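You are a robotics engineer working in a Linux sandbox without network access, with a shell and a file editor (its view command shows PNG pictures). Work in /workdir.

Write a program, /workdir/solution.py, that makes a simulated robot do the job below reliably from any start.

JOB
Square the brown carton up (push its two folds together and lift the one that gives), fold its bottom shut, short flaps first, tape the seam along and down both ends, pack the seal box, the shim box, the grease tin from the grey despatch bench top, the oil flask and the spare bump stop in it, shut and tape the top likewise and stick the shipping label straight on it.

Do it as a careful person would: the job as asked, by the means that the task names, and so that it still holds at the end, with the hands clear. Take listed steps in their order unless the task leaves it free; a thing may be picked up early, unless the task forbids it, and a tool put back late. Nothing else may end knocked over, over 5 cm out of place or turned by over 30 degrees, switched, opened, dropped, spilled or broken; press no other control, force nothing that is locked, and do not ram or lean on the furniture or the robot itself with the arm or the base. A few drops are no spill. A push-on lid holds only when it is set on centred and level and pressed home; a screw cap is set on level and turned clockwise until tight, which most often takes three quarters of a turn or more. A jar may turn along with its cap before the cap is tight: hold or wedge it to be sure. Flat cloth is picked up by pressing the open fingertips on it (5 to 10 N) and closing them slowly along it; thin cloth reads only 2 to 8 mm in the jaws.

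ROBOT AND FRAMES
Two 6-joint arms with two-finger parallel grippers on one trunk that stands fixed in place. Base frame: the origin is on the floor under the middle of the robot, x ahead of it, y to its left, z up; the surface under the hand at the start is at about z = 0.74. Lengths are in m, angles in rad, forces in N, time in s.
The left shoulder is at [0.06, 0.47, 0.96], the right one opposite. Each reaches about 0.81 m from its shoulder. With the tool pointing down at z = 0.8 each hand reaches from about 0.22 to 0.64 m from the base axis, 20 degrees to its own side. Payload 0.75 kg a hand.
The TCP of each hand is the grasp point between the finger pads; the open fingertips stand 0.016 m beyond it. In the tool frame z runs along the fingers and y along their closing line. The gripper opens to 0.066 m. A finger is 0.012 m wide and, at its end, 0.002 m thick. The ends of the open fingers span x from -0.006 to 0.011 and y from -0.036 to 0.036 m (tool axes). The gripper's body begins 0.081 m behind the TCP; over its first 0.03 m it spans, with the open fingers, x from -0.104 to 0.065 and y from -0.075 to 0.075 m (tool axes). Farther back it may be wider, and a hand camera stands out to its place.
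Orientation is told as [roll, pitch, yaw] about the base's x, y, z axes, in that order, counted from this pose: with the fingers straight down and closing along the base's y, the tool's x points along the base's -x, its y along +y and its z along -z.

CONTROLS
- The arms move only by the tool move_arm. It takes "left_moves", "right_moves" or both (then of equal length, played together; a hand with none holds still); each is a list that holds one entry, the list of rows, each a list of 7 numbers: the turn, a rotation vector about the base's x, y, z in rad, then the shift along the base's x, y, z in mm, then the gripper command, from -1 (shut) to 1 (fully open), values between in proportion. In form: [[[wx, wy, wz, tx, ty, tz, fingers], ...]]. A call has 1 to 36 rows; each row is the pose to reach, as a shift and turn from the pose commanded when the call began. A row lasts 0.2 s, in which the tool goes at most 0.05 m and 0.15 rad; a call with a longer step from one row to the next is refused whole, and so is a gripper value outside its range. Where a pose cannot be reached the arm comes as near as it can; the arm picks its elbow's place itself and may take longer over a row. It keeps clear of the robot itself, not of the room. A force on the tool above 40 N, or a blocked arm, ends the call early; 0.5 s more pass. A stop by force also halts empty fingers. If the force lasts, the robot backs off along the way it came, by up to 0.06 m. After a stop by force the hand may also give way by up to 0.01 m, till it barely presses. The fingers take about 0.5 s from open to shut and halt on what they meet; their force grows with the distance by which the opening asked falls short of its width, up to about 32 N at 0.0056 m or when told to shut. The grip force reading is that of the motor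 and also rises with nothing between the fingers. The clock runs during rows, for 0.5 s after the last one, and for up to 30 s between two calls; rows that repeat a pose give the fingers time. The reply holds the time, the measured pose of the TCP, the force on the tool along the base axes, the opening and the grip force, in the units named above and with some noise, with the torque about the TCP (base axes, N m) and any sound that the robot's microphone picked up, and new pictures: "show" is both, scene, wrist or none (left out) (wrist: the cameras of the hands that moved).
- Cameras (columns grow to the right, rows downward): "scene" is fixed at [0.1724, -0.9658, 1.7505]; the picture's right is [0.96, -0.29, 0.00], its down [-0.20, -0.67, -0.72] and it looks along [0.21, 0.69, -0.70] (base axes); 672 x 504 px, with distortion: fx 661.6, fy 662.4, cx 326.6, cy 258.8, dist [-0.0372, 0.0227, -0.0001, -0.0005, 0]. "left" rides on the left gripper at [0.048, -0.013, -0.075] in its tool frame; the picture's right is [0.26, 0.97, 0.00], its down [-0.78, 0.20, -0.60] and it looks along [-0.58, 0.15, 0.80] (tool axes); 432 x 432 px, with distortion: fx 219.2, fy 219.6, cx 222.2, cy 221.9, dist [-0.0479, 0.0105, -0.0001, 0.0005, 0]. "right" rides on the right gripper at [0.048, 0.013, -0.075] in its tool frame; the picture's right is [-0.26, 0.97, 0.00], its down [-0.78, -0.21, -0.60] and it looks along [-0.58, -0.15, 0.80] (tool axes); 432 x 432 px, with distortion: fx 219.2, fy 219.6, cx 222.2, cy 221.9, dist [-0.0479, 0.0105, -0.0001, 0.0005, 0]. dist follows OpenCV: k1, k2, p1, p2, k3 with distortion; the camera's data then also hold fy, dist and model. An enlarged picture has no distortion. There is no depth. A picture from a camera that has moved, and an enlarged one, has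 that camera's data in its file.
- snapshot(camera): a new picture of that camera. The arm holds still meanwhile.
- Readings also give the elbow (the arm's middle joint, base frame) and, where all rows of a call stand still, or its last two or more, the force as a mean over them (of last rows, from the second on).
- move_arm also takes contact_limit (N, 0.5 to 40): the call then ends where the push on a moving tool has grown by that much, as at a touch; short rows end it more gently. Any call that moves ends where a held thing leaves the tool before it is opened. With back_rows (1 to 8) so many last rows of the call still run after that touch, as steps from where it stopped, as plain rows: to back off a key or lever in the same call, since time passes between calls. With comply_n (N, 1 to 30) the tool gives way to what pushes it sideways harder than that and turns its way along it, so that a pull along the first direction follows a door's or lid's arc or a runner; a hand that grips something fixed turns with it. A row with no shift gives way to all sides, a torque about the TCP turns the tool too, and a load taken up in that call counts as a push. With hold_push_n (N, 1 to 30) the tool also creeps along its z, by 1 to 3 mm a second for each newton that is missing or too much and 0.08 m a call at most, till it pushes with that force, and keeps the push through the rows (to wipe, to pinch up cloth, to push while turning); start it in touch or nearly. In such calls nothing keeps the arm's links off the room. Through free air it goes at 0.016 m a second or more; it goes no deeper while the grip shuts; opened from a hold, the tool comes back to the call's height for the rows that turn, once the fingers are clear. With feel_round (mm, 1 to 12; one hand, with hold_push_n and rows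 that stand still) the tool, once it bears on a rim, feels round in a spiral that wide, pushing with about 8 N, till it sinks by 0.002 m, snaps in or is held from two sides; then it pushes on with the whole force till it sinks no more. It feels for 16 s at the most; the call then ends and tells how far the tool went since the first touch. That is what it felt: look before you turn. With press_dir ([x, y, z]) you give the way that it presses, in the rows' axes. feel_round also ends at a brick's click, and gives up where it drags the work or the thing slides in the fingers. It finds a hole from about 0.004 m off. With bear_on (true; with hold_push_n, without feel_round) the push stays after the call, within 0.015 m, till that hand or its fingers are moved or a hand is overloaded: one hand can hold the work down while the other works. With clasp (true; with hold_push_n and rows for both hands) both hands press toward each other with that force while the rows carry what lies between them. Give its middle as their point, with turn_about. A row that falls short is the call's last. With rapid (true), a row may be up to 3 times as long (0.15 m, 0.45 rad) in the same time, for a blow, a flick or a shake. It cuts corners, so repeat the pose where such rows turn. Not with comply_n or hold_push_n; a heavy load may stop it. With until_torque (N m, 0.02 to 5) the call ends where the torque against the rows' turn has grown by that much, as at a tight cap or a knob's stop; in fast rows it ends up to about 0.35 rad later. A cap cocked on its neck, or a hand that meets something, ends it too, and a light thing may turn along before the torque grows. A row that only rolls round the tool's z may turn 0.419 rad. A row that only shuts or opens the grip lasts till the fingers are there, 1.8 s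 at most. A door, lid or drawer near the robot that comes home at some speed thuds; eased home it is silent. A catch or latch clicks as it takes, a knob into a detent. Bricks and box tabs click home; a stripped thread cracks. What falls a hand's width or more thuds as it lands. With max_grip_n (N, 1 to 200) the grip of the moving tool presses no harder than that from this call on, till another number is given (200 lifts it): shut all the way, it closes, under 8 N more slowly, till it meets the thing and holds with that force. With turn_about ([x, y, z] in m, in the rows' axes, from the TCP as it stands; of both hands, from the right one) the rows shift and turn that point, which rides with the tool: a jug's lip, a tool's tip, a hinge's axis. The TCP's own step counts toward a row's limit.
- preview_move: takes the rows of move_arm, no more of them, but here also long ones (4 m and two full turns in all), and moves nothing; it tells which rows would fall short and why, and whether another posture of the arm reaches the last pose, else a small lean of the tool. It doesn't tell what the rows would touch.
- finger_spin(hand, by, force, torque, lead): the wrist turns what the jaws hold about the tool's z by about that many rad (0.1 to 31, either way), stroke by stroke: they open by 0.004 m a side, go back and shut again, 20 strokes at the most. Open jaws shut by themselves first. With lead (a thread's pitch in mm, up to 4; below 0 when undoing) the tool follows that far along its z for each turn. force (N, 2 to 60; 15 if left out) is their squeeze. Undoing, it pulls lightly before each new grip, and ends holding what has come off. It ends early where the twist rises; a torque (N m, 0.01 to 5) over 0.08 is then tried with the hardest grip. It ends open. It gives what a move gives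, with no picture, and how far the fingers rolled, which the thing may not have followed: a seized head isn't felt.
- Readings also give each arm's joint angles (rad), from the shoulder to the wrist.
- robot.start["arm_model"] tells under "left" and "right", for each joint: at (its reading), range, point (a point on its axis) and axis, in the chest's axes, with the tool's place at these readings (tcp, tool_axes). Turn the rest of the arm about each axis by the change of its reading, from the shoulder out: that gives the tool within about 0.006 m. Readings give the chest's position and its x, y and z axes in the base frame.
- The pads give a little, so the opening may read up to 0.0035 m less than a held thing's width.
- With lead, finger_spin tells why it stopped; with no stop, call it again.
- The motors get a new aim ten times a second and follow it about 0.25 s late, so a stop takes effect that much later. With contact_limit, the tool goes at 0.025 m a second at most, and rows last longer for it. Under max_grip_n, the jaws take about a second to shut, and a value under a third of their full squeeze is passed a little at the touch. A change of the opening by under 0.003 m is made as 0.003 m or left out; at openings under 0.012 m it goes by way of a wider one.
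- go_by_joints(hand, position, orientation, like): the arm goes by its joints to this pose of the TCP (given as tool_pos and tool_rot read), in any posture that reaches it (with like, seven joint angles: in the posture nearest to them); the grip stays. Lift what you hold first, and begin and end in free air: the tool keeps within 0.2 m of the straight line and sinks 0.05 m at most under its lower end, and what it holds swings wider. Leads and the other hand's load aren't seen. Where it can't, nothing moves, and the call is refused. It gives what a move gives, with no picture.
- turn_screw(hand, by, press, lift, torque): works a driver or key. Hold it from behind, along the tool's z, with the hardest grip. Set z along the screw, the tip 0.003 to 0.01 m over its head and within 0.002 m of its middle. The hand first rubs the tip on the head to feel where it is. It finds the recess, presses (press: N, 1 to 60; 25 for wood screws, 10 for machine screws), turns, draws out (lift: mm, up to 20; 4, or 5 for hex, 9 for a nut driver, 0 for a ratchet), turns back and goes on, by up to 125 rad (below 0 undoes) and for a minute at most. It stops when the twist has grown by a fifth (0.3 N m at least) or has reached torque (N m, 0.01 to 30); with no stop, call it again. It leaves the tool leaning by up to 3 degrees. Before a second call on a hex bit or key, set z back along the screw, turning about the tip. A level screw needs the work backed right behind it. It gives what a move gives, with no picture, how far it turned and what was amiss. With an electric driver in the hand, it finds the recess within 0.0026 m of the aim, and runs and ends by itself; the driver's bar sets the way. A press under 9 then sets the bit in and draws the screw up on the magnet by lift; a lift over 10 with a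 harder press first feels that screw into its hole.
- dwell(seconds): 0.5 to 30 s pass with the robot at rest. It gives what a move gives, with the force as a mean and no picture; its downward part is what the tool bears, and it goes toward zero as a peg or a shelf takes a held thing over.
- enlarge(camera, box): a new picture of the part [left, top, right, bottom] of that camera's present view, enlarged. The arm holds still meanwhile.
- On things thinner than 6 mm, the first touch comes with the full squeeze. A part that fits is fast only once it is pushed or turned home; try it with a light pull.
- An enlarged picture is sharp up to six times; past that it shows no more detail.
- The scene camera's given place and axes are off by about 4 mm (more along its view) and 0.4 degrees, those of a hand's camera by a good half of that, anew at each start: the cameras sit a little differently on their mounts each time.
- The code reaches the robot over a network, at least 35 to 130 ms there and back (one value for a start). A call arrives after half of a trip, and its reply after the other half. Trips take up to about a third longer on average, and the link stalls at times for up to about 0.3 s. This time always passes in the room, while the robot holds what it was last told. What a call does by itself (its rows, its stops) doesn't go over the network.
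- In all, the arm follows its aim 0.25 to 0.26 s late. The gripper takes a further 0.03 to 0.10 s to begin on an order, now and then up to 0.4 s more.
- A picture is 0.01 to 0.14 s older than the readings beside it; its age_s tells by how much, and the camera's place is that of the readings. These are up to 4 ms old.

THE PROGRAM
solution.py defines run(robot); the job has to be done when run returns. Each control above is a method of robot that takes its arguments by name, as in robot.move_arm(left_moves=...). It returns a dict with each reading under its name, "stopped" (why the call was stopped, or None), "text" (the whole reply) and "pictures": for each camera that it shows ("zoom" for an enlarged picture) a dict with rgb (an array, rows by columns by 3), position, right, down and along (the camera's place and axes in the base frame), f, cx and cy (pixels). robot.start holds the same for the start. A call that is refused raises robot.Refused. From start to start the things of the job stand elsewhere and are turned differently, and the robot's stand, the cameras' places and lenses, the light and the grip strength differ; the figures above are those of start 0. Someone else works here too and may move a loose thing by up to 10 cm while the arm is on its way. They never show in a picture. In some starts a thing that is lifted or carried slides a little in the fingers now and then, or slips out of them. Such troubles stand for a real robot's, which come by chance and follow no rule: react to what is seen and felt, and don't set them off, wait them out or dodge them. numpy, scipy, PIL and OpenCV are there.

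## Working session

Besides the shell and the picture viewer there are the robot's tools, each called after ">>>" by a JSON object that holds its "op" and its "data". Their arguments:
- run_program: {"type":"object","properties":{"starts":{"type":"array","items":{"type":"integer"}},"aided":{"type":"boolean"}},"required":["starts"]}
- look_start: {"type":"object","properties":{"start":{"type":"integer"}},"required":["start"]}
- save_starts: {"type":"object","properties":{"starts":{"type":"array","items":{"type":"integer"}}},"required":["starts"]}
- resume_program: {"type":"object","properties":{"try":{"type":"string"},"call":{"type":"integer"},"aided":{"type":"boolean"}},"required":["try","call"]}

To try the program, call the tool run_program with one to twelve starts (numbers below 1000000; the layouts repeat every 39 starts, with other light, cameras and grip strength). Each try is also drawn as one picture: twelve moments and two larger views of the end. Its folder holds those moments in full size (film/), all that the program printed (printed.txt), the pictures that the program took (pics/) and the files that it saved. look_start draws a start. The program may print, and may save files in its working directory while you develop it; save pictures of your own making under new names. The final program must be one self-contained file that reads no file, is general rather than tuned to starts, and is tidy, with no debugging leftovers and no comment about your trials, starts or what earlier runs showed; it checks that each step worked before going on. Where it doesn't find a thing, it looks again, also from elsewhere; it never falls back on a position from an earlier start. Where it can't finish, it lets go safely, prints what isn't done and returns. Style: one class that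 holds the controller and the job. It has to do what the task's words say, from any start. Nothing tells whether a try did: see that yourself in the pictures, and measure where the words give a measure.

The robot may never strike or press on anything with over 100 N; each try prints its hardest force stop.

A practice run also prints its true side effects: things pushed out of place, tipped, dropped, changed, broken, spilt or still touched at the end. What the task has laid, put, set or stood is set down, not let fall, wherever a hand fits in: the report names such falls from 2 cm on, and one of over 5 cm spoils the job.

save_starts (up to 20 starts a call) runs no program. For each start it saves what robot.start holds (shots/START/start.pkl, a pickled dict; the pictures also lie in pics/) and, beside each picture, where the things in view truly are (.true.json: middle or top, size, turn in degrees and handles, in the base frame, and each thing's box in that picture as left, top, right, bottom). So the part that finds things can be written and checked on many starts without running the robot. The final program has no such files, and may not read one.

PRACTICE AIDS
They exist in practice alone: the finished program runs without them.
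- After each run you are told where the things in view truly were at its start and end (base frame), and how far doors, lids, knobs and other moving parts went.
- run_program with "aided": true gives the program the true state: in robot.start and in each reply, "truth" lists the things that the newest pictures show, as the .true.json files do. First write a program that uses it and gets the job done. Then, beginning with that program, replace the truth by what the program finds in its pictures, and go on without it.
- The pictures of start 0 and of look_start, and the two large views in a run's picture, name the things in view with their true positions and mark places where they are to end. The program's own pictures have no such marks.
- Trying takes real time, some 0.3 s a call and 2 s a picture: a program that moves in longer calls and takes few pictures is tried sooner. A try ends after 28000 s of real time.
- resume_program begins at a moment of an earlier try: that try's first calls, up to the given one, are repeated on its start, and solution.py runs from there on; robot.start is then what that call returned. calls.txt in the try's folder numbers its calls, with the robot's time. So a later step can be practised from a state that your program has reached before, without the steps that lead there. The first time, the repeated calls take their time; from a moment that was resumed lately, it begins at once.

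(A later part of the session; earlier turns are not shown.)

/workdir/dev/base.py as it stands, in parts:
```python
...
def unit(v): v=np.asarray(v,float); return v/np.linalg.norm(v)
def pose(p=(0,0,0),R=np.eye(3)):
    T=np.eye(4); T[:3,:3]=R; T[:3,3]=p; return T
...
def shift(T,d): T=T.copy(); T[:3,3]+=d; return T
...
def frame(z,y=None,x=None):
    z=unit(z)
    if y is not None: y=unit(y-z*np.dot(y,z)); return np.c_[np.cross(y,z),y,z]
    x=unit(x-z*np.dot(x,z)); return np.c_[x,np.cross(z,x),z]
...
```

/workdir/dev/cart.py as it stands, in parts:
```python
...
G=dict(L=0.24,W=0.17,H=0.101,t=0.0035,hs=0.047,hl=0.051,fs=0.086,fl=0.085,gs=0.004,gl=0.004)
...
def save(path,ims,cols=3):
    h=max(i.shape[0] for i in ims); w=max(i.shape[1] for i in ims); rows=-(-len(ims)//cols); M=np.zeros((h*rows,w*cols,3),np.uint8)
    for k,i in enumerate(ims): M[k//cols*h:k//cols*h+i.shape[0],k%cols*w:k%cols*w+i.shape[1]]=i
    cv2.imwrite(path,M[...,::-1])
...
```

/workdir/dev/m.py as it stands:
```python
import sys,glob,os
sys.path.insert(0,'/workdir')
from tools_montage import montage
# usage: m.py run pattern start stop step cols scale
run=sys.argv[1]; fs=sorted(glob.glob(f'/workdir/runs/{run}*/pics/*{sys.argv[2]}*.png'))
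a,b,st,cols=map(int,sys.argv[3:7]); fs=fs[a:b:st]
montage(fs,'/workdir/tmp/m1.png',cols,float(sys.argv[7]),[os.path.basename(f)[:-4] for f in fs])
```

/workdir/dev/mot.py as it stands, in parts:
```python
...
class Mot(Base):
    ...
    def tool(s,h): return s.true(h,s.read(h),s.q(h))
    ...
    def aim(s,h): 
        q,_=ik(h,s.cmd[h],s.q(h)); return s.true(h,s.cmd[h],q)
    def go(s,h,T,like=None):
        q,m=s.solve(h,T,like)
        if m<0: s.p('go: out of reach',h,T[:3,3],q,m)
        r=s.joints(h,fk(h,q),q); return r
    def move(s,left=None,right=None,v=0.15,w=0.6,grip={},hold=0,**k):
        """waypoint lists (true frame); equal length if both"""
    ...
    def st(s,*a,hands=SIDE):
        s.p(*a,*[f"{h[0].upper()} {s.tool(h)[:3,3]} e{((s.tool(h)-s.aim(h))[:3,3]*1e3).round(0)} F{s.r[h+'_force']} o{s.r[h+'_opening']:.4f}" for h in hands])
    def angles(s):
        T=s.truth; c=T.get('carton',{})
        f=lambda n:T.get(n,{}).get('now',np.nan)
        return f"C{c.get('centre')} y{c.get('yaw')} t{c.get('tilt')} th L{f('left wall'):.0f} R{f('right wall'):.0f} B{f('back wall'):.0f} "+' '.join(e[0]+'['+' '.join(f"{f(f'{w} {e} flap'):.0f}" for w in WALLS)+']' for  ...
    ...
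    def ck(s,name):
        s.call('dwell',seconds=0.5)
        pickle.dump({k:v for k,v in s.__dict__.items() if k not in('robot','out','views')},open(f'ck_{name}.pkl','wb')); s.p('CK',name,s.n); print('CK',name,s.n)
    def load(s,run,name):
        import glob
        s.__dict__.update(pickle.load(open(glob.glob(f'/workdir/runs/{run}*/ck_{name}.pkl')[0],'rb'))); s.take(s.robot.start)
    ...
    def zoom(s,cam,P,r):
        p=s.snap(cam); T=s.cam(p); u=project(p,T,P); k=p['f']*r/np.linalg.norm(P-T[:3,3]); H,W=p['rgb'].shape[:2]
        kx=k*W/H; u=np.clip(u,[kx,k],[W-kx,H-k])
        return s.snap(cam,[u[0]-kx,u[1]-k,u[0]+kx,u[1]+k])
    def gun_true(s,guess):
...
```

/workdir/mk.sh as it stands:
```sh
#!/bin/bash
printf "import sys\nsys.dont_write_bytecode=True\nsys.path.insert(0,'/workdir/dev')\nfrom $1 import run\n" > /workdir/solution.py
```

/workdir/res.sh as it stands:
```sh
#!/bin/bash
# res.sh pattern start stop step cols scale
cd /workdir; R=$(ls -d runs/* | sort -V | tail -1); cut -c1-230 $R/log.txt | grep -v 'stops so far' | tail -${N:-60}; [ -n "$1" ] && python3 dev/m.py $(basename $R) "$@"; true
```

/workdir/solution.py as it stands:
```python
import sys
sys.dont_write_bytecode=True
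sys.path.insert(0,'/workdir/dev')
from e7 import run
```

View /workdir/tmp/m1.png

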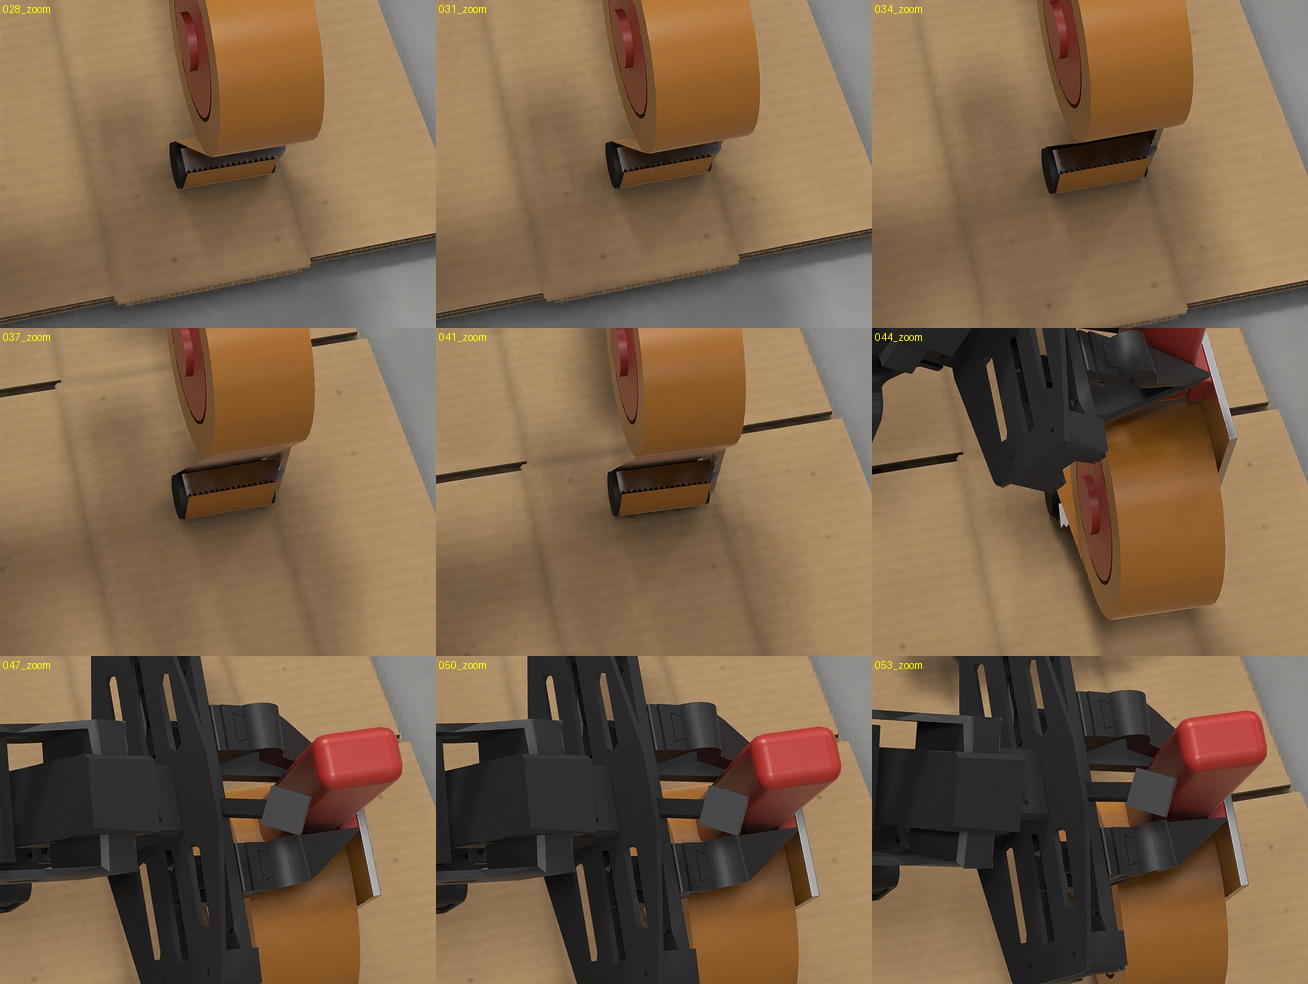

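```bash
cd /workdir
cat > dev/e8.py <<'E'
from mot import *
ROLLER=np.array([.1415,-.05,.029])
def run(robot):
    s=Mot(robot); s.load('011','above'); h='right'
    b=D(38); s.grasp=pose([-0.049,-0.017,0.023],frame([np.sin(b),0,-np.cos(b)],x=-X))
    al=unit([-1,0,0])
    def gun(p,psi,along=al):   # roller centre at p, moving along
        zg=np.cross(along,Z)*-1; into=-Z; lay=-along
        xg=into*np.cos(psi)-lay*np.sin(psi); R=np.c_[xg,np.cross(zg,xg),zg]
        return pose(p-R@ROLLER,R)@s.grasp
    def obs(tag,upd=False):
        s.zoom('scene',app(s.tool(h)@inv(s.grasp),ROLLER),0.07); s.zoom('left',app(s.tool(h)@inv(s.grasp),ROLLER),0.07); G,e=s.gun_true(s.tool(h)@inv(s.grasp)); g=inv(G)@s.tool(h)
        s.st(tag,'roller',app(G,ROLLER),'blade',app(G,[.13,-.024,.029]),'zg',G[:3,2],hands=[h]); s.p(s.angles()[:40],[k for k in s.truth if 'tape' in k])
    s.move(left=shift(s.aim('left'),Z*.05))
    Tl=pose([0.37,-0.05,0.77],frame([0,-.5,-.87],x=Y))
    s.go('left',shift(Tl,Z*.1)); s.move(left=shift(Tl,-Z*.012),v=.08,hold=1)
    p=np.array([0.42,-0.19,0.765])
    s.move(right=gun(p+Z*.08,D(0)),hold=1); s.p(s.q(h))
    s.move(right=gun(p+Z*.04,D(42)),hold=2); s.p(s.q(h)); obs('over'); s.ck('over')
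    s.move(right=gun(p+Z*.003,D(42)),v=.03,hold=2); obs('touch')
    s.move(right=gun(p-Z*.006,D(42)),v=.03,hold=4); obs('press')
    s.move(right=gun(p-Z*.006+al*.01,D(20)),v=.04,hold=2); obs('psi20')
    s.move(right=gun(p-Z*.006+al*.05,D(20)),v=.04,hold=2); obs('pull')
    s.move(right=gun(p-Z*.006+al*.10,D(0)),v=.04,hold=2); obs('pull'); s.ck('pulled')
    s.save()
E
./mk.sh e8
```

```text
(no output)
```

>>> {"op": "resume_program", "data": {"try": "011_start21", "call": 16, "aided": true}}

```text
start 21: the program ran to its end; ended at 47 s after 36 calls; force stops 0; side effects: w carton left is still touched; w gun is still touched; picture: runs/013_start21/film.png
truly, at the start (base frame, m): brown carton middle [0.37, -0.065, 0.742], turned -90.0 degrees; seal box middle [0.255, 0.235, 0.756], turned -87.0 degrees; brown carton inside top [0.325, -0.065, 0.828], turned -90.0 degrees; shim box middle [0.565, 0.08, 0.751], turned 93.0 degrees; grease tin middle [0.33, 0.135, 0.753], turned -80.0 degrees; oil flask middle [0.34, 0.243, 0.755], turned -93.0 degrees; spare bump stop middle [0.433, 0.264, 0.76], turned -16.0 degrees; shipping label middle [0.525, 0.195, 0.815], turned -90.0 degrees; brown carton left wall middle [0.37, -0.03, 0.749], turned to 2.0 degrees (shut 90.0, open 0.0); brown carton left bottom flap middle [0.28, -0.03, 0.749], turned to 0.0 degrees (shut 90.0, open 0.0); brown carton front bottom flap middle [0.276, -0.065, 0.742], turned to 0.0 degrees (shut 90.0, open 0.0); brown carton left top flap middle [0.46, -0.03, 0.749], turned to 0.0 degrees (shut 90.0, open 0.0); brown carton front top flap middle [0.464, -0.065, 0.742], turned to 0.0 degrees (shut 90.0, open 0.0); brown carton back wall middle [0.37, -0.235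, 0.752], turned to 178.0 degrees (shut 90.0, open 0.0); brown carton back bottom flap middle [0.276, -0.235, 0.752], turned to 0.0 degrees (shut 90.0, open 0.0); brown carton back top flap middle [0.464, -0.235, 0.752], turned to 0.0 degrees (shut 90.0, open 0.0)
truly, at the end (base frame, m): seal box middle [0.255, 0.235, 0.756], turned -87.0 degrees; brown carton inside top [0.331, -0.074, 0.828], turned -89.0 degrees; shim box middle [0.565, 0.08, 0.751], turned 93.0 degrees; grease tin middle [0.33, 0.135, 0.753], turned -80.0 degrees; oil flask middle [0.34, 0.243, 0.755], turned -93.0 degrees; spare bump stop middle [0.433, 0.264, 0.76], turned -16.0 degrees; shipping label middle [0.525, 0.195, 0.815], turned -90.0 degrees; brown carton left wall middle [0.375, -0.038, 0.749], turned to 2.0 degrees (shut 90.0, open 0.0); red tape gun middle [0.255, -0.23, 1.05], turned -11.0 degrees; brown carton left bottom flap middle [0.285, -0.039, 0.749], turned to 0.0 degrees (shut 90.0, open 0.0); brown carton front bottom flap middle [0.282, -0.075, 0.742], turned to 0.0 degrees (shut 90.0, open 0.0); brown carton left top flap middle [0.465, -0.036, 0.749], turned to 0.0 degrees (shut 90.0, open 0.0); brown carton front top flap middle [0.47, -0.071, 0.742], turned to 0.0 degrees (shut 90.0, open 0.0); brown carton back wall middle [0.379, -0.243, 0.752], turned to 178.0 degrees (shut 90.0, open 0.0); brown carton back bottom flap middle [0.285, -0.245, 0.752], turned to 0.0 degrees (shut 90.0, open 0.0); brown carton back top flap middle [0.473, -0.241, 0.752], turned to 0.0 degrees (shut 90.0, open 0.0)
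truly, parts that move: brown carton left wall turns from 90 (shut) to 0 (open) degrees: 2 at the start, 2 to 2 on the way, 2 at the end; brown carton left bottom flap turns from 90 (shut) to 0 (open) degrees: 0 at the start, 0 to 0 on the way, 0 at the end; brown carton front bottom flap turns from 90 (shut) to 0 (open) degrees: 0 at the start, 0 to 0 on the way, 0 at the end; brown carton left top flap turns from 90 (shut) to 0 (open) degrees: 0 at the start, 0 to 0 on the way, 0 at the end; brown carton front top flap turns from 90 (shut) to 0 (open) degrees: 0 at the start, 0 to 0 on the way, 0 at the end; brown carton back wall turns from 90 (shut) to 0 (open) degrees: 178 at the start, 178 to 178 on the way, 178 at the end; brown carton back bottom flap turns from 90 (shut) to 0 (open) degrees: 0 at the start, 0 to 0 on the way, 0 at the end; brown carton back top flap turns from 90 (shut) to 0 (open) degrees: 0 at the start, 0 to 0 on the way, 0 at the end
CK over 26
CK pulled 52
```

```bash
cd /workdir; ./res.sh zoom 0 12 1 4 0.55
```

```text
[19 27.1] move: out of reach right -1.0517972242750755 [ 0.306  0.228  1.613  4.12  -1.144 -1.607]
[20 29.4] text ['right hand out of reach, approached as far as the arm can: row 8 (row 8: joint 4 at its end (1 is at the shoulder); short by 0.005 m and 0.14 rad)']
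[20 29.4] [ 0.62  -0.154  2.155  3.068 -0.183 -0.274]
[20 29.4] move: out of reach right -1.1965311612535023 [ 0.205  1.284  0.194  4.265 -1.835 -0.764]
[21 30.4] text ['right hand out of reach, approached as far as the arm can: row 1 (row 1: joint 4 at its end (1 is at the shoulder); short by 0.018 m and 0.105 rad)']
[21 30.4] [ 0.62  -0.148  2.147  3.051 -0.192 -0.258]
[25 30.4] over roller [ 0.438 -0.236  0.831] blade [ 0.454 -0.25   0.85 ] zg [-0.687 -0.727  0.015] R [ 0.423 -0.211  1.022] e[-142.  -27.  100.] F[-6.8, -4.3, -4.6] o0.0217
[25 30.4] C[0.375, -0.072, 0.742] y-89.0 t0 th L2  ['red tape gun']
[26 31.7] CK over 26
[26 31.7] move: out of reach right -1.1817613117630126 [ 0.205  1.344  0.194  4.25  -1.807 -0.82 ]
[31 33.9] touch roller [ 0.44  -0.233  0.801] blade [ 0.456 -0.248  0.82 ] zg [-0.686 -0.728  0.014] R [ 0.425 -0.208  0.992] e[-141.  -24.  108.] F[-0.2, 0.2, 1.1] o0.0217
[31 33.9] C[0.375, -0.072, 0.742] y-89.0 t0 th L2  ['red tape gun']
[31 33.9] move: out of reach right -1.1784178223161472 [ 0.205  1.359  0.194  4.247 -1.8   -0.833]
[36 35.9] press roller [ 0.441 -0.234  0.792] blade [ 0.456 -0.248  0.811] zg [-0.674 -0.739  0.015] R [ 0.426 -0.209  0.983] e[-140.  -25.  107.] F[-1.4, -0.2, 0.8] o0.0217
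[36 35.9] C[0.375, -0.072, 0.742] y-89.0 t0 th L2  ['red tape gun']
[36 35.9] move: out of reach right -1.1177737918544253 [ 0.248  0.66   1.316  4.154 -1.328 -1.482]
[41 39.5] psi20 roller [ 0.45  -0.226  0.859] blade [ 0.458 -0.24   0.882] zg [-0.621 -0.74  -0.259] R [ 0.365 -0.206  1.03 ] e[-140.  -23.  107.] F[7.6, 6.9, -6.1] o0.0217
[41 39.5] C[0.375, -0.072, 0.742] y-89.0 t0 th L2  ['red tape gun']
[46 41.8] pull roller [ 0.412 -0.224  0.863] blade [ 0.419 -0.239  0.886] zg [-0.628 -0.728 -0.275] R [ 0.327 -0.208  1.035] e[-140.  -24.  108.] F[3.8, 4.8, -6.6] o0.0217
[46 41.8] C[0.375, -0.072, 0.742] y-89.0 t0 th L2  ['red tape gun']
[51 46.0] pull roller [ 0.353 -0.218  0.937] blade [ 0.353 -0.234  0.96 ] zg [-0.489 -0.715 -0.499] R [ 0.214 -0.208  1.069] e[-139.  -24.  119.] F[2.0, -0.4, 0.7] o0.0217
[51 46.0] C[0.375, -0.072, 0.742] y-89.0 t0 th L2  ['red tape gun']
[52 47.3] CK pulled 52
```

View /workdir/tmp/m1.png

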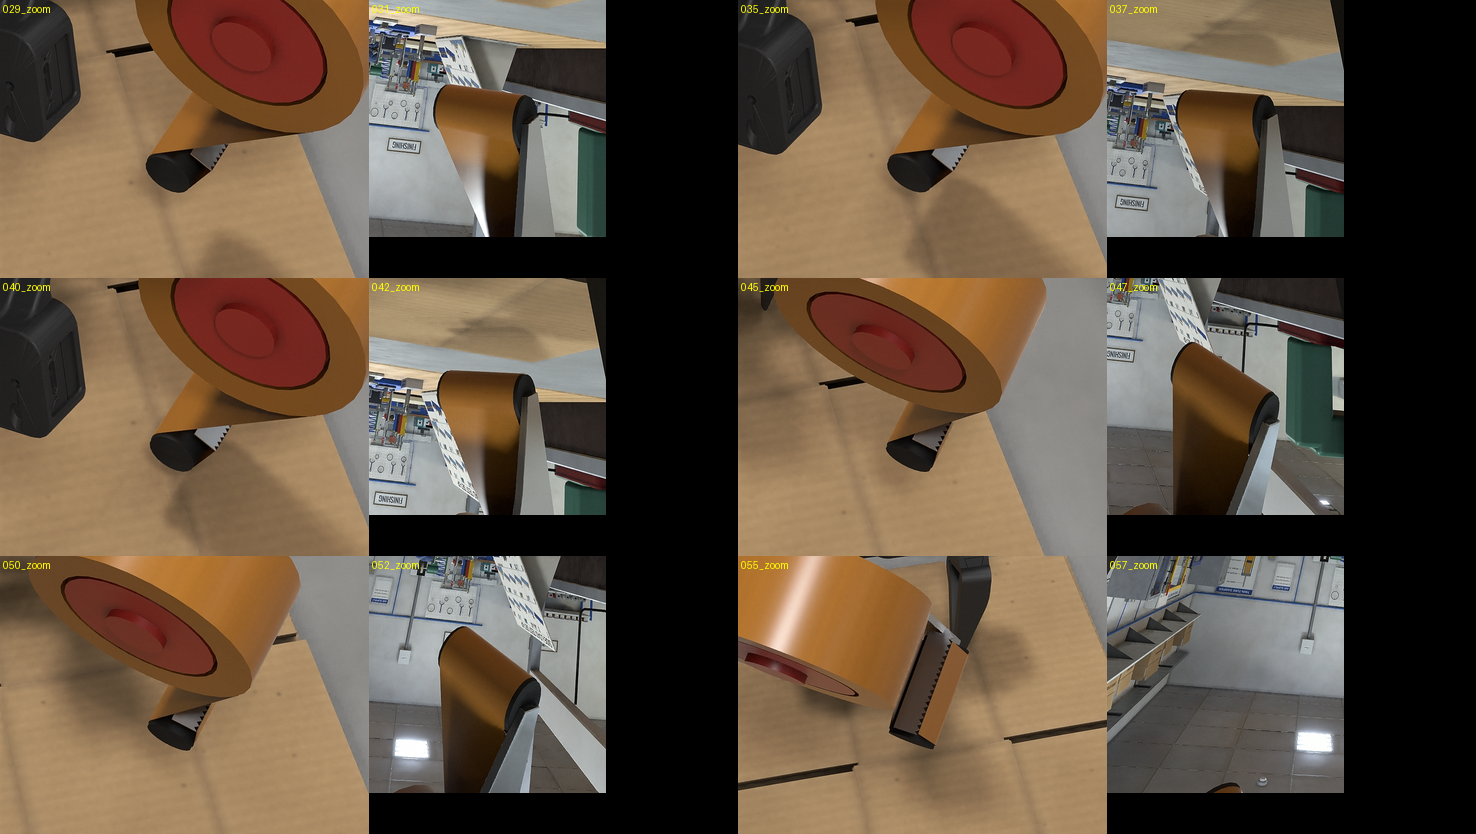

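```bash
cd /workdir && ls dev runs tmp | head -120
```

```text
dev:
base.py
cal.pkl
cart.py
e1.py
e2.py
e3.py
e4.py
e5.py
e6.py
e7.py
e8.py
m.py
mot.py
off.py

runs:
002_start1
004_start0
005_start0
006_start0
006_start21
007_start21
008_start21
009_start21
010_start21
011_start21
012_start21
013_start21

tmp:
cal1.py
cal2.py
cal3.py
cal_006_start0.pkl
cal_006_start21.pkl
camerr.py
g1.py
g2.py
m1.png
m2.png
m3.png
```

```bash
cd /workdir && cat dev/base.py dev/mot.py
```

```text
"""dev base: kinematics, motion, camera"""
import numpy as np, cv2, pickle, os, json, time
from scipy.spatial.transform import Rotation
from scipy.optimize import least_squares
np.set_printoptions(precision=3,suppress=True,linewidth=170)
D=np.radians
X,Y,Z=np.eye(3)
R0=np.diag([-1.,1,-1])
SIDE={'left':-1,'right':1}
LO=np.array([-3.05,-1.815,0.035,-3.05,-1.83,-3.05]); HI=np.array([3.05,1.22,3.106,3.05,2.199,3.05])
def rx(a): c,s=np.cos(a),np.sin(a); return np.array([[1,0,0],[0,c,-s],[0,s,c]])
def ry(a): c,s=np.cos(a),np.sin(a); return np.array([[c,0,s],[0,1,0],[-s,0,c]])
def rz(a): c,s=np.cos(a),np.sin(a); return np.array([[c,-s,0],[s,c,0],[0,0,1]])
def rot(v): return cv2.Rodrigues(np.asarray(v,float))[0]
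def rvec(R): return Rotation.from_matrix(R).as_rotvec()
def unit(v): v=np.asarray(v,float); return v/np.linalg.norm(v)
def pose(p=(0,0,0),R=np.eye(3)):
    T=np.eye(4); T[:3,:3]=R; T[:3,3]=p; return T
def inv(T): return pose(-T[:3,:3].T@T[:3,3],T[:3,:3].T)
def app(T,P): return np.asarray(P,float)@T[:3,:3].T+T[:3,3]
def shift(T,d): T=T.copy(); T[:3,3]+=d; return T
def turn(T,v,about):
    R=rot(v); about=np.asarray(about,float); return pose(about-R@about,R)@T
def frame(z,y=None,x=None):
    z=unit(z)
    if y is not None: y=unit(y-z*np.dot(y,z)); return np.c_[np.cross(y,z),y,z]
    x=unit(x-z*np.dot(x,z)); return np.c_[x,np.cross(z,x),z]
def wrap(a): return (a+np.pi)%(2*np.pi)-np.pi
def blend(A,B,t): return pose(A[:3,3]+(B[:3,3]-A[:3,3])*t, rot(rvec(B[:3,:3]@A[:3,:3].T)*t)@A[:3,:3])
def shoulder(h): return np.array([0.06,-0.47*SIDE[h],0.96])
def chain(h,q):
    s=SIDE[h]; A=rz(s*q[0]); B=A@ry(q[1]); e=shoulder(h)+B@[0.06,0,0.3]
    C=B@ry(q[2]); w=e+C[:,2]*0.3; Dd=C@rz(s*q[3]); E=Dd@ry(q[4]); F=E@rz(s*q[5])
    pts=np.array([shoulder(h),shoulder(h),e,w,w,w]); ax=np.array([s*Z,A[:,1],A[:,1],s*C[:,2],Dd[:,1],s*E[:,2]])
    return pose(w+F[:,2]*0.2,F),pts,ax
def fk(h,q): return chain(h,q)[0]
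def ik(h,T,like=None):
    """all-branch IK, nearest to like; returns q, margin(rad, <0 out of range)"""
    s=SIDE[h]; w=T[:3,3]-T[:3,2]*0.2-shoulder(h)
    az=np.arctan2(w[1],w[0]); r=np.hypot(w[0],w[1]); d=np.linalg.norm(w); a=np.hypot(.06,.3); b=.3; o=np.arctan2(.06,.3)
    c=(d*d-a*a-b*b)/(2*a*b); bend=np.arccos(np.clip(c,-1,1))
    q2=np.arctan2(r,w[2])-np.arctan2(b*np.sin(bend),a+b*np.cos(bend))-o; q3=bend+o
    M=(rz(az)@ry(q2+q3)).T@T[:3,:3]
    best=None
    for f in (1,-1):
        q5=f*np.arccos(np.clip(M[2,2],-1,1)); q4=np.arctan2(f*M[1,2],f*M[0,2]); q6=np.arctan2(f*M[2,1],-f*M[2,0])
        q=np.array([s*az,q2,q3,s*q4,q5,s*q6])
        ref=np.array([0,0,0,0,1.,0]) if like is None else like
        if like is not None: q[[3,5]]=ref[[3,5]]+wrap(q[[3,5]]-ref[[3,5]])
        cost=np.abs(q-ref)[3:]@[1,1,.5 if like is not None else 0]
        m=min((q-LO).min(),(HI-q).min(),bend-0.15 if c<1 else -0.15-(d-a-b)*10)
        if best is None or cost<best[0]: best=(cost,q,m)
    return best[1],best[2]
def to_pose(pos,rpy): return pose(pos,rz(rpy[2])@ry(rpy[1])@rx(rpy[0])@R0)
def to_rpy(T): return Rotation.from_matrix(T[:3,:3]@R0).as_euler('xyz')
def cam_pose(p):
    U,_,V=np.linalg.svd(np.array([p['right'],p['down'],p['along']],float).T); return pose(p['position'],U@V)
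def project(p,T,P):
    q=(np.asarray(P,float)-T[:3,3])@T[:3,:3]; z=np.maximum(q[...,2],1e-3); x,y=q[...,0]/z,q[...,1]/z
    if 'dist' in p:
        k=p['dist']; r2=np.minimum(x*x+y*y,3.); s=1+k[0]*r2+k[1]*r2*r2
        x,y=x*s+2*k[2]*x*y+k[3]*(r2+2*x*x),y*s+k[2]*(r2+2*y*y)+2*k[3]*x*y
    return np.stack([p['f']*x+p['cx'],p.get('fy',p['f'])*y+p['cy']],-1)
def rays(p,T,uv):
    uv=np.asarray(uv,float); x0=(uv[...,0]-p['cx'])/p['f']; y0=(uv[...,1]-p['cy'])/p.get('fy',p['f']); x,y=x0,y0
    if 'dist' in p:
        k=p['dist']
        for _ in range(6):
            r2=x*x+y*y; s=1+k[0]*r2+k[1]*r2*r2
            x,y=(x0-2*k[2]*x*y-k[3]*(r2+2*x*x))/s,(y0-k[2]*(r2+2*y*y)-2*k[3]*x*y)/s
    return np.stack([x,y,np.ones_like(x)],-1)@T[:3,:3].T
def on_plane(p,T,uv,z):
    d=rays(p,T,uv); return T[:3,3]+d*((z-T[2,3])/d[...,2])[...,None]

class Base:
    def __init__(s,robot):
        s.robot=robot; s.n=0; s.log=[]; s.r=dict(robot.start); s.truth={}
        s.take(robot.start)
        s.cmd={h:s.read(h) for h in SIDE} if 'left_tool_pos' in robot.start else {}
        s.grip={h:1. for h in SIDE}; s.out=open('log.txt','w'); s.views=[]
    def p(s,*a): print(f'[{s.n} {s.r.get("time_s")}]',*a,file=s.out,flush=True)
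    def take(s,r):
        s.r.update({k:v for k,v in r.items() if k!='pictures'})
        for t in r.get('truth',[]) or []: s.truth[t['name'].replace('brown carton ','').replace('brown ','')]=t
    def call(s,name,**k):
        r=getattr(s.robot,name)(**k); s.n+=1; s.take(r)
        if r.get('stopped'): s.p('STOPPED',name,r['stopped'])
        ex=[l for l in r['text'].split('\n') if not l.startswith(('time_s','left_','right_','chest','left joints','right joints','taken')) and name!='enlarge']
        if ex: s.p('text',ex)
        return r
    def read(s,h): return to_pose(s.r[h+'_tool_pos'],s.r[h+'_tool_rot'])
    def q(s,h): return np.delete(s.r[h+'_joint angles'],2)
    def snap(s,cam,box=None):
        r=s.call('enlarge',camera=cam,box=[int(b) for b in box]) if box is not None else s.call('snapshot',camera=cam)
        p=dict(next(iter(r['pictures'].values()))); p['cam']=cam; p['n']=s.n
        p['q']={h:s.q(h) for h in SIDE}; p['tool']={h:s.read(h) for h in SIDE}; p['open']={h:s.r[h+'_opening'] for h in SIDE}
        p['truth']={t['name']:t for t in r.get('truth',[]) or []}; p['force']={h:s.r[h+'_force'] for h in SIDE}
        s.views.append(p); return p
    def joints(s,h,T,like=None):
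        k={} if like is None else {'like':[float(v) for v in np.insert(like,2,0)]}
        r=s.call('go_by_joints',hand=h,position=[float(v) for v in T[:3,3]],orientation=[float(v) for v in to_rpy(T)],**k); s.cmd[h]=T; return r
    def save(s): pickle.dump(s.views,open('views.pkl','wb'))
from cart import *
class Mot(Base):
    def setup(s,start):
        s.cal=pickle.load(open('/workdir/dev/cal.pkl','rb'))[start]
    def foot(s,h):
        x=s.cal[h]; return shift(turn(np.eye(4),x[6:9],shoulder(h)),x[9:12])
    def true(s,h,T,q): return s.foot(h)@fk(h,q+s.cal[h][:6])@inv(fk(h,q))@T
    def tool(s,h): return s.true(h,s.read(h),s.q(h))
    def cam(s,p):
        h=p['cam']
        if h=='scene': return cam_pose(p)
        x=s.cal[h]; return s.true(h,p['tool'][h],p['q'][h])@inv(p['tool'][h])@cam_pose(p)@pose(x[15:18],rot(x[12:15]))
    def solve(s,h,T,like=None): 
        q,m=ik(h,inv(s.foot(h))@T,like); return q-s.cal[h][:6],m
    def aim(s,h): 
        q,_=ik(h,s.cmd[h],s.q(h)); return s.true(h,s.cmd[h],q)
    def go(s,h,T,like=None):
        q,m=s.solve(h,T,like)
        if m<0: s.p('go: out of reach',h,T[:3,3],q,m)
        r=s.joints(h,fk(h,q),q); return r
    def move(s,left=None,right=None,v=0.15,w=0.6,grip={},hold=0,**k):
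        """waypoint lists (true frame); equal length if both"""
        W={h:([p] if isinstance(p,np.ndarray) else list(p)) for h,p in (('left',left),('right',right)) if p is not None}
        for h in grip: W.setdefault(h,[s.aim(h)]*max([1]+[len(x) for x in W.values()])); s.grip[h]=grip[h]
        P={h:[s.aim(h)]+W[h] for h in W}; n=len(next(iter(W.values())))
        t=np.r_[0,np.cumsum([max(max(np.linalg.norm((P[h][i+1]-P[h][i])[:3,3])/v,np.linalg.norm(rvec(P[h][i+1][:3,:3]@P[h][i][:3,:3].T))/w,1e-4) for h in W) for i in range(n)])]
        m=int(np.ceil(t[-1]/0.2-1e-6)); u=np.interp(np.linspace(0,t[-1],max(m,1)+1)[1:],t,np.arange(n+1)); u=np.r_[u,[n]*hold]
        rows={}
        for h in W:
            q=s.q(h); rows[h]=[]; worst=9
            for a in u:
                i=min(int(a),n-1); T=blend(P[h][i],P[h][i+1],a-i); q,mg=s.solve(h,T,q); worst=min(worst,mg)
                rows[h].append(fk(h,q) if mg>-0.15 else T)
            if worst<0: s.p('move: out of reach',h,worst,q)
        for a in range(0,len(u),36):
            kw={h+'_moves':[[[*map(float,rvec(T[:3,:3]@s.cmd[h][:3,:3].T)),*map(float,(T-s.cmd[h])[:3,3]*1000),float(s.grip[h])] for T in rows[h][a:a+36]]] for h in W}
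            r=s.call('move_arm',**kw,**k)
            for h in W: s.cmd[h]=s.read(h) if r['stopped'] or 'hold_push_n' in k or 'comply_n' in k else rows[h][a:a+36][-1]
            if r['stopped']: break
        return r
    def settle(s,tol=0.0012,tries=2,**T):
        for _ in range(tries):
            E={h:T[h]@inv(s.tool(h)) for h in T}
            if max(np.linalg.norm((T[h]-s.tool(h))[:3,3]) for h in T)<tol: break
            s.move(**{h:E[h]@s.aim(h) for h in T},hold=1)
    def st(s,*a,hands=SIDE):
        s.p(*a,*[f"{h[0].upper()} {s.tool(h)[:3,3]} e{((s.tool(h)-s.aim(h))[:3,3]*1e3).round(0)} F{s.r[h+'_force']} o{s.r[h+'_opening']:.4f}" for h in hands])
    def angles(s):
        T=s.truth; c=T.get('carton',{})
        f=lambda n:T.get(n,{}).get('now',np.nan)
        return f"C{c.get('centre')} y{c.get('yaw')} t{c.get('tilt')} th L{f('left wall'):.0f} R{f('right wall'):.0f} B{f('back wall'):.0f} "+' '.join(e[0]+'['+' '.join(f"{f(f'{w} {e} flap'):.0f}" for w in WALLS)+']' for e in('bottom','top'))
    def look(s,tag='',cams=('scene',)):
        s.truth={}
        for c in cams: p=s.snap(c)
        s.p(tag,s.angles()); return p
    def ck(s,name):
        s.call('dwell',seconds=0.5)
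        pickle.dump({k:v for k,v in s.__dict__.items() if k not in('robot','out','views')},open(f'ck_{name}.pkl','wb')); s.p('CK',name,s.n); print('CK',name,s.n)
    def load(s,run,name):
        import glob
        s.__dict__.update(pickle.load(open(glob.glob(f'/workdir/runs/{run}*/ck_{name}.pkl')[0],'rb'))); s.take(s.robot.start)
    def view(s,h,eye,target,back):
        """tool pose with the camera at eye looking at target; tool x toward back"""
        M=s.mount[h]; want=unit(M[:3,2]*np.cos(D(15))-M[:3,1]*np.sin(D(15)))
        R=frame(np.asarray(target)-eye,x=np.asarray(back,float))@frame(want,x=X).T
        return pose(eye-R@M[:3,3],R)
    def begin(s,start):
        s.setup(start); s.mount={h:inv(s.read(h))@cam_pose(s.robot.start['pictures'][h]) for h in SIDE}
    def zoom(s,cam,P,r):
        p=s.snap(cam); T=s.cam(p); u=project(p,T,P); k=p['f']*r/np.linalg.norm(P-T[:3,3]); H,W=p['rgb'].shape[:2]
        kx=k*W/H; u=np.clip(u,[kx,k],[W-kx,H-k])
        return s.snap(cam,[u[0]-kx,u[1]-k,u[0]+kx,u[1]+k])
    def gun_true(s,guess):
        t=s.truth['red tape gun']; hb=np.array([.1535,.0625,.029])
        def f(x): return pose(guess[:3,3]+x[3:],rot(x[:3])@guess[:3,:3])
        def res(x):
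            G=f(x); R=G[:3,:3]
            return np.r_[(app(G,[0,0,.029])-t['centre'])*1e3,(app(G,[-.094,-.0165,.029])-t['handles'][0])*1e3,np.degrees(np.arccos(np.clip(R[2,2],-1,1)))-t['tilt'],
              np.degrees(wrap(np.arctan2(R[1,0],R[0,0])-D(t['yaw'])))*np.hypot(R[0,0],R[1,0]),(2*np.abs(R[2])@hb-np.diff(t['foot_top_z'])[0])*500,x[:3]]
        r=least_squares(res,np.zeros(6)); return f(r.x),np.abs(r.fun).max()
```

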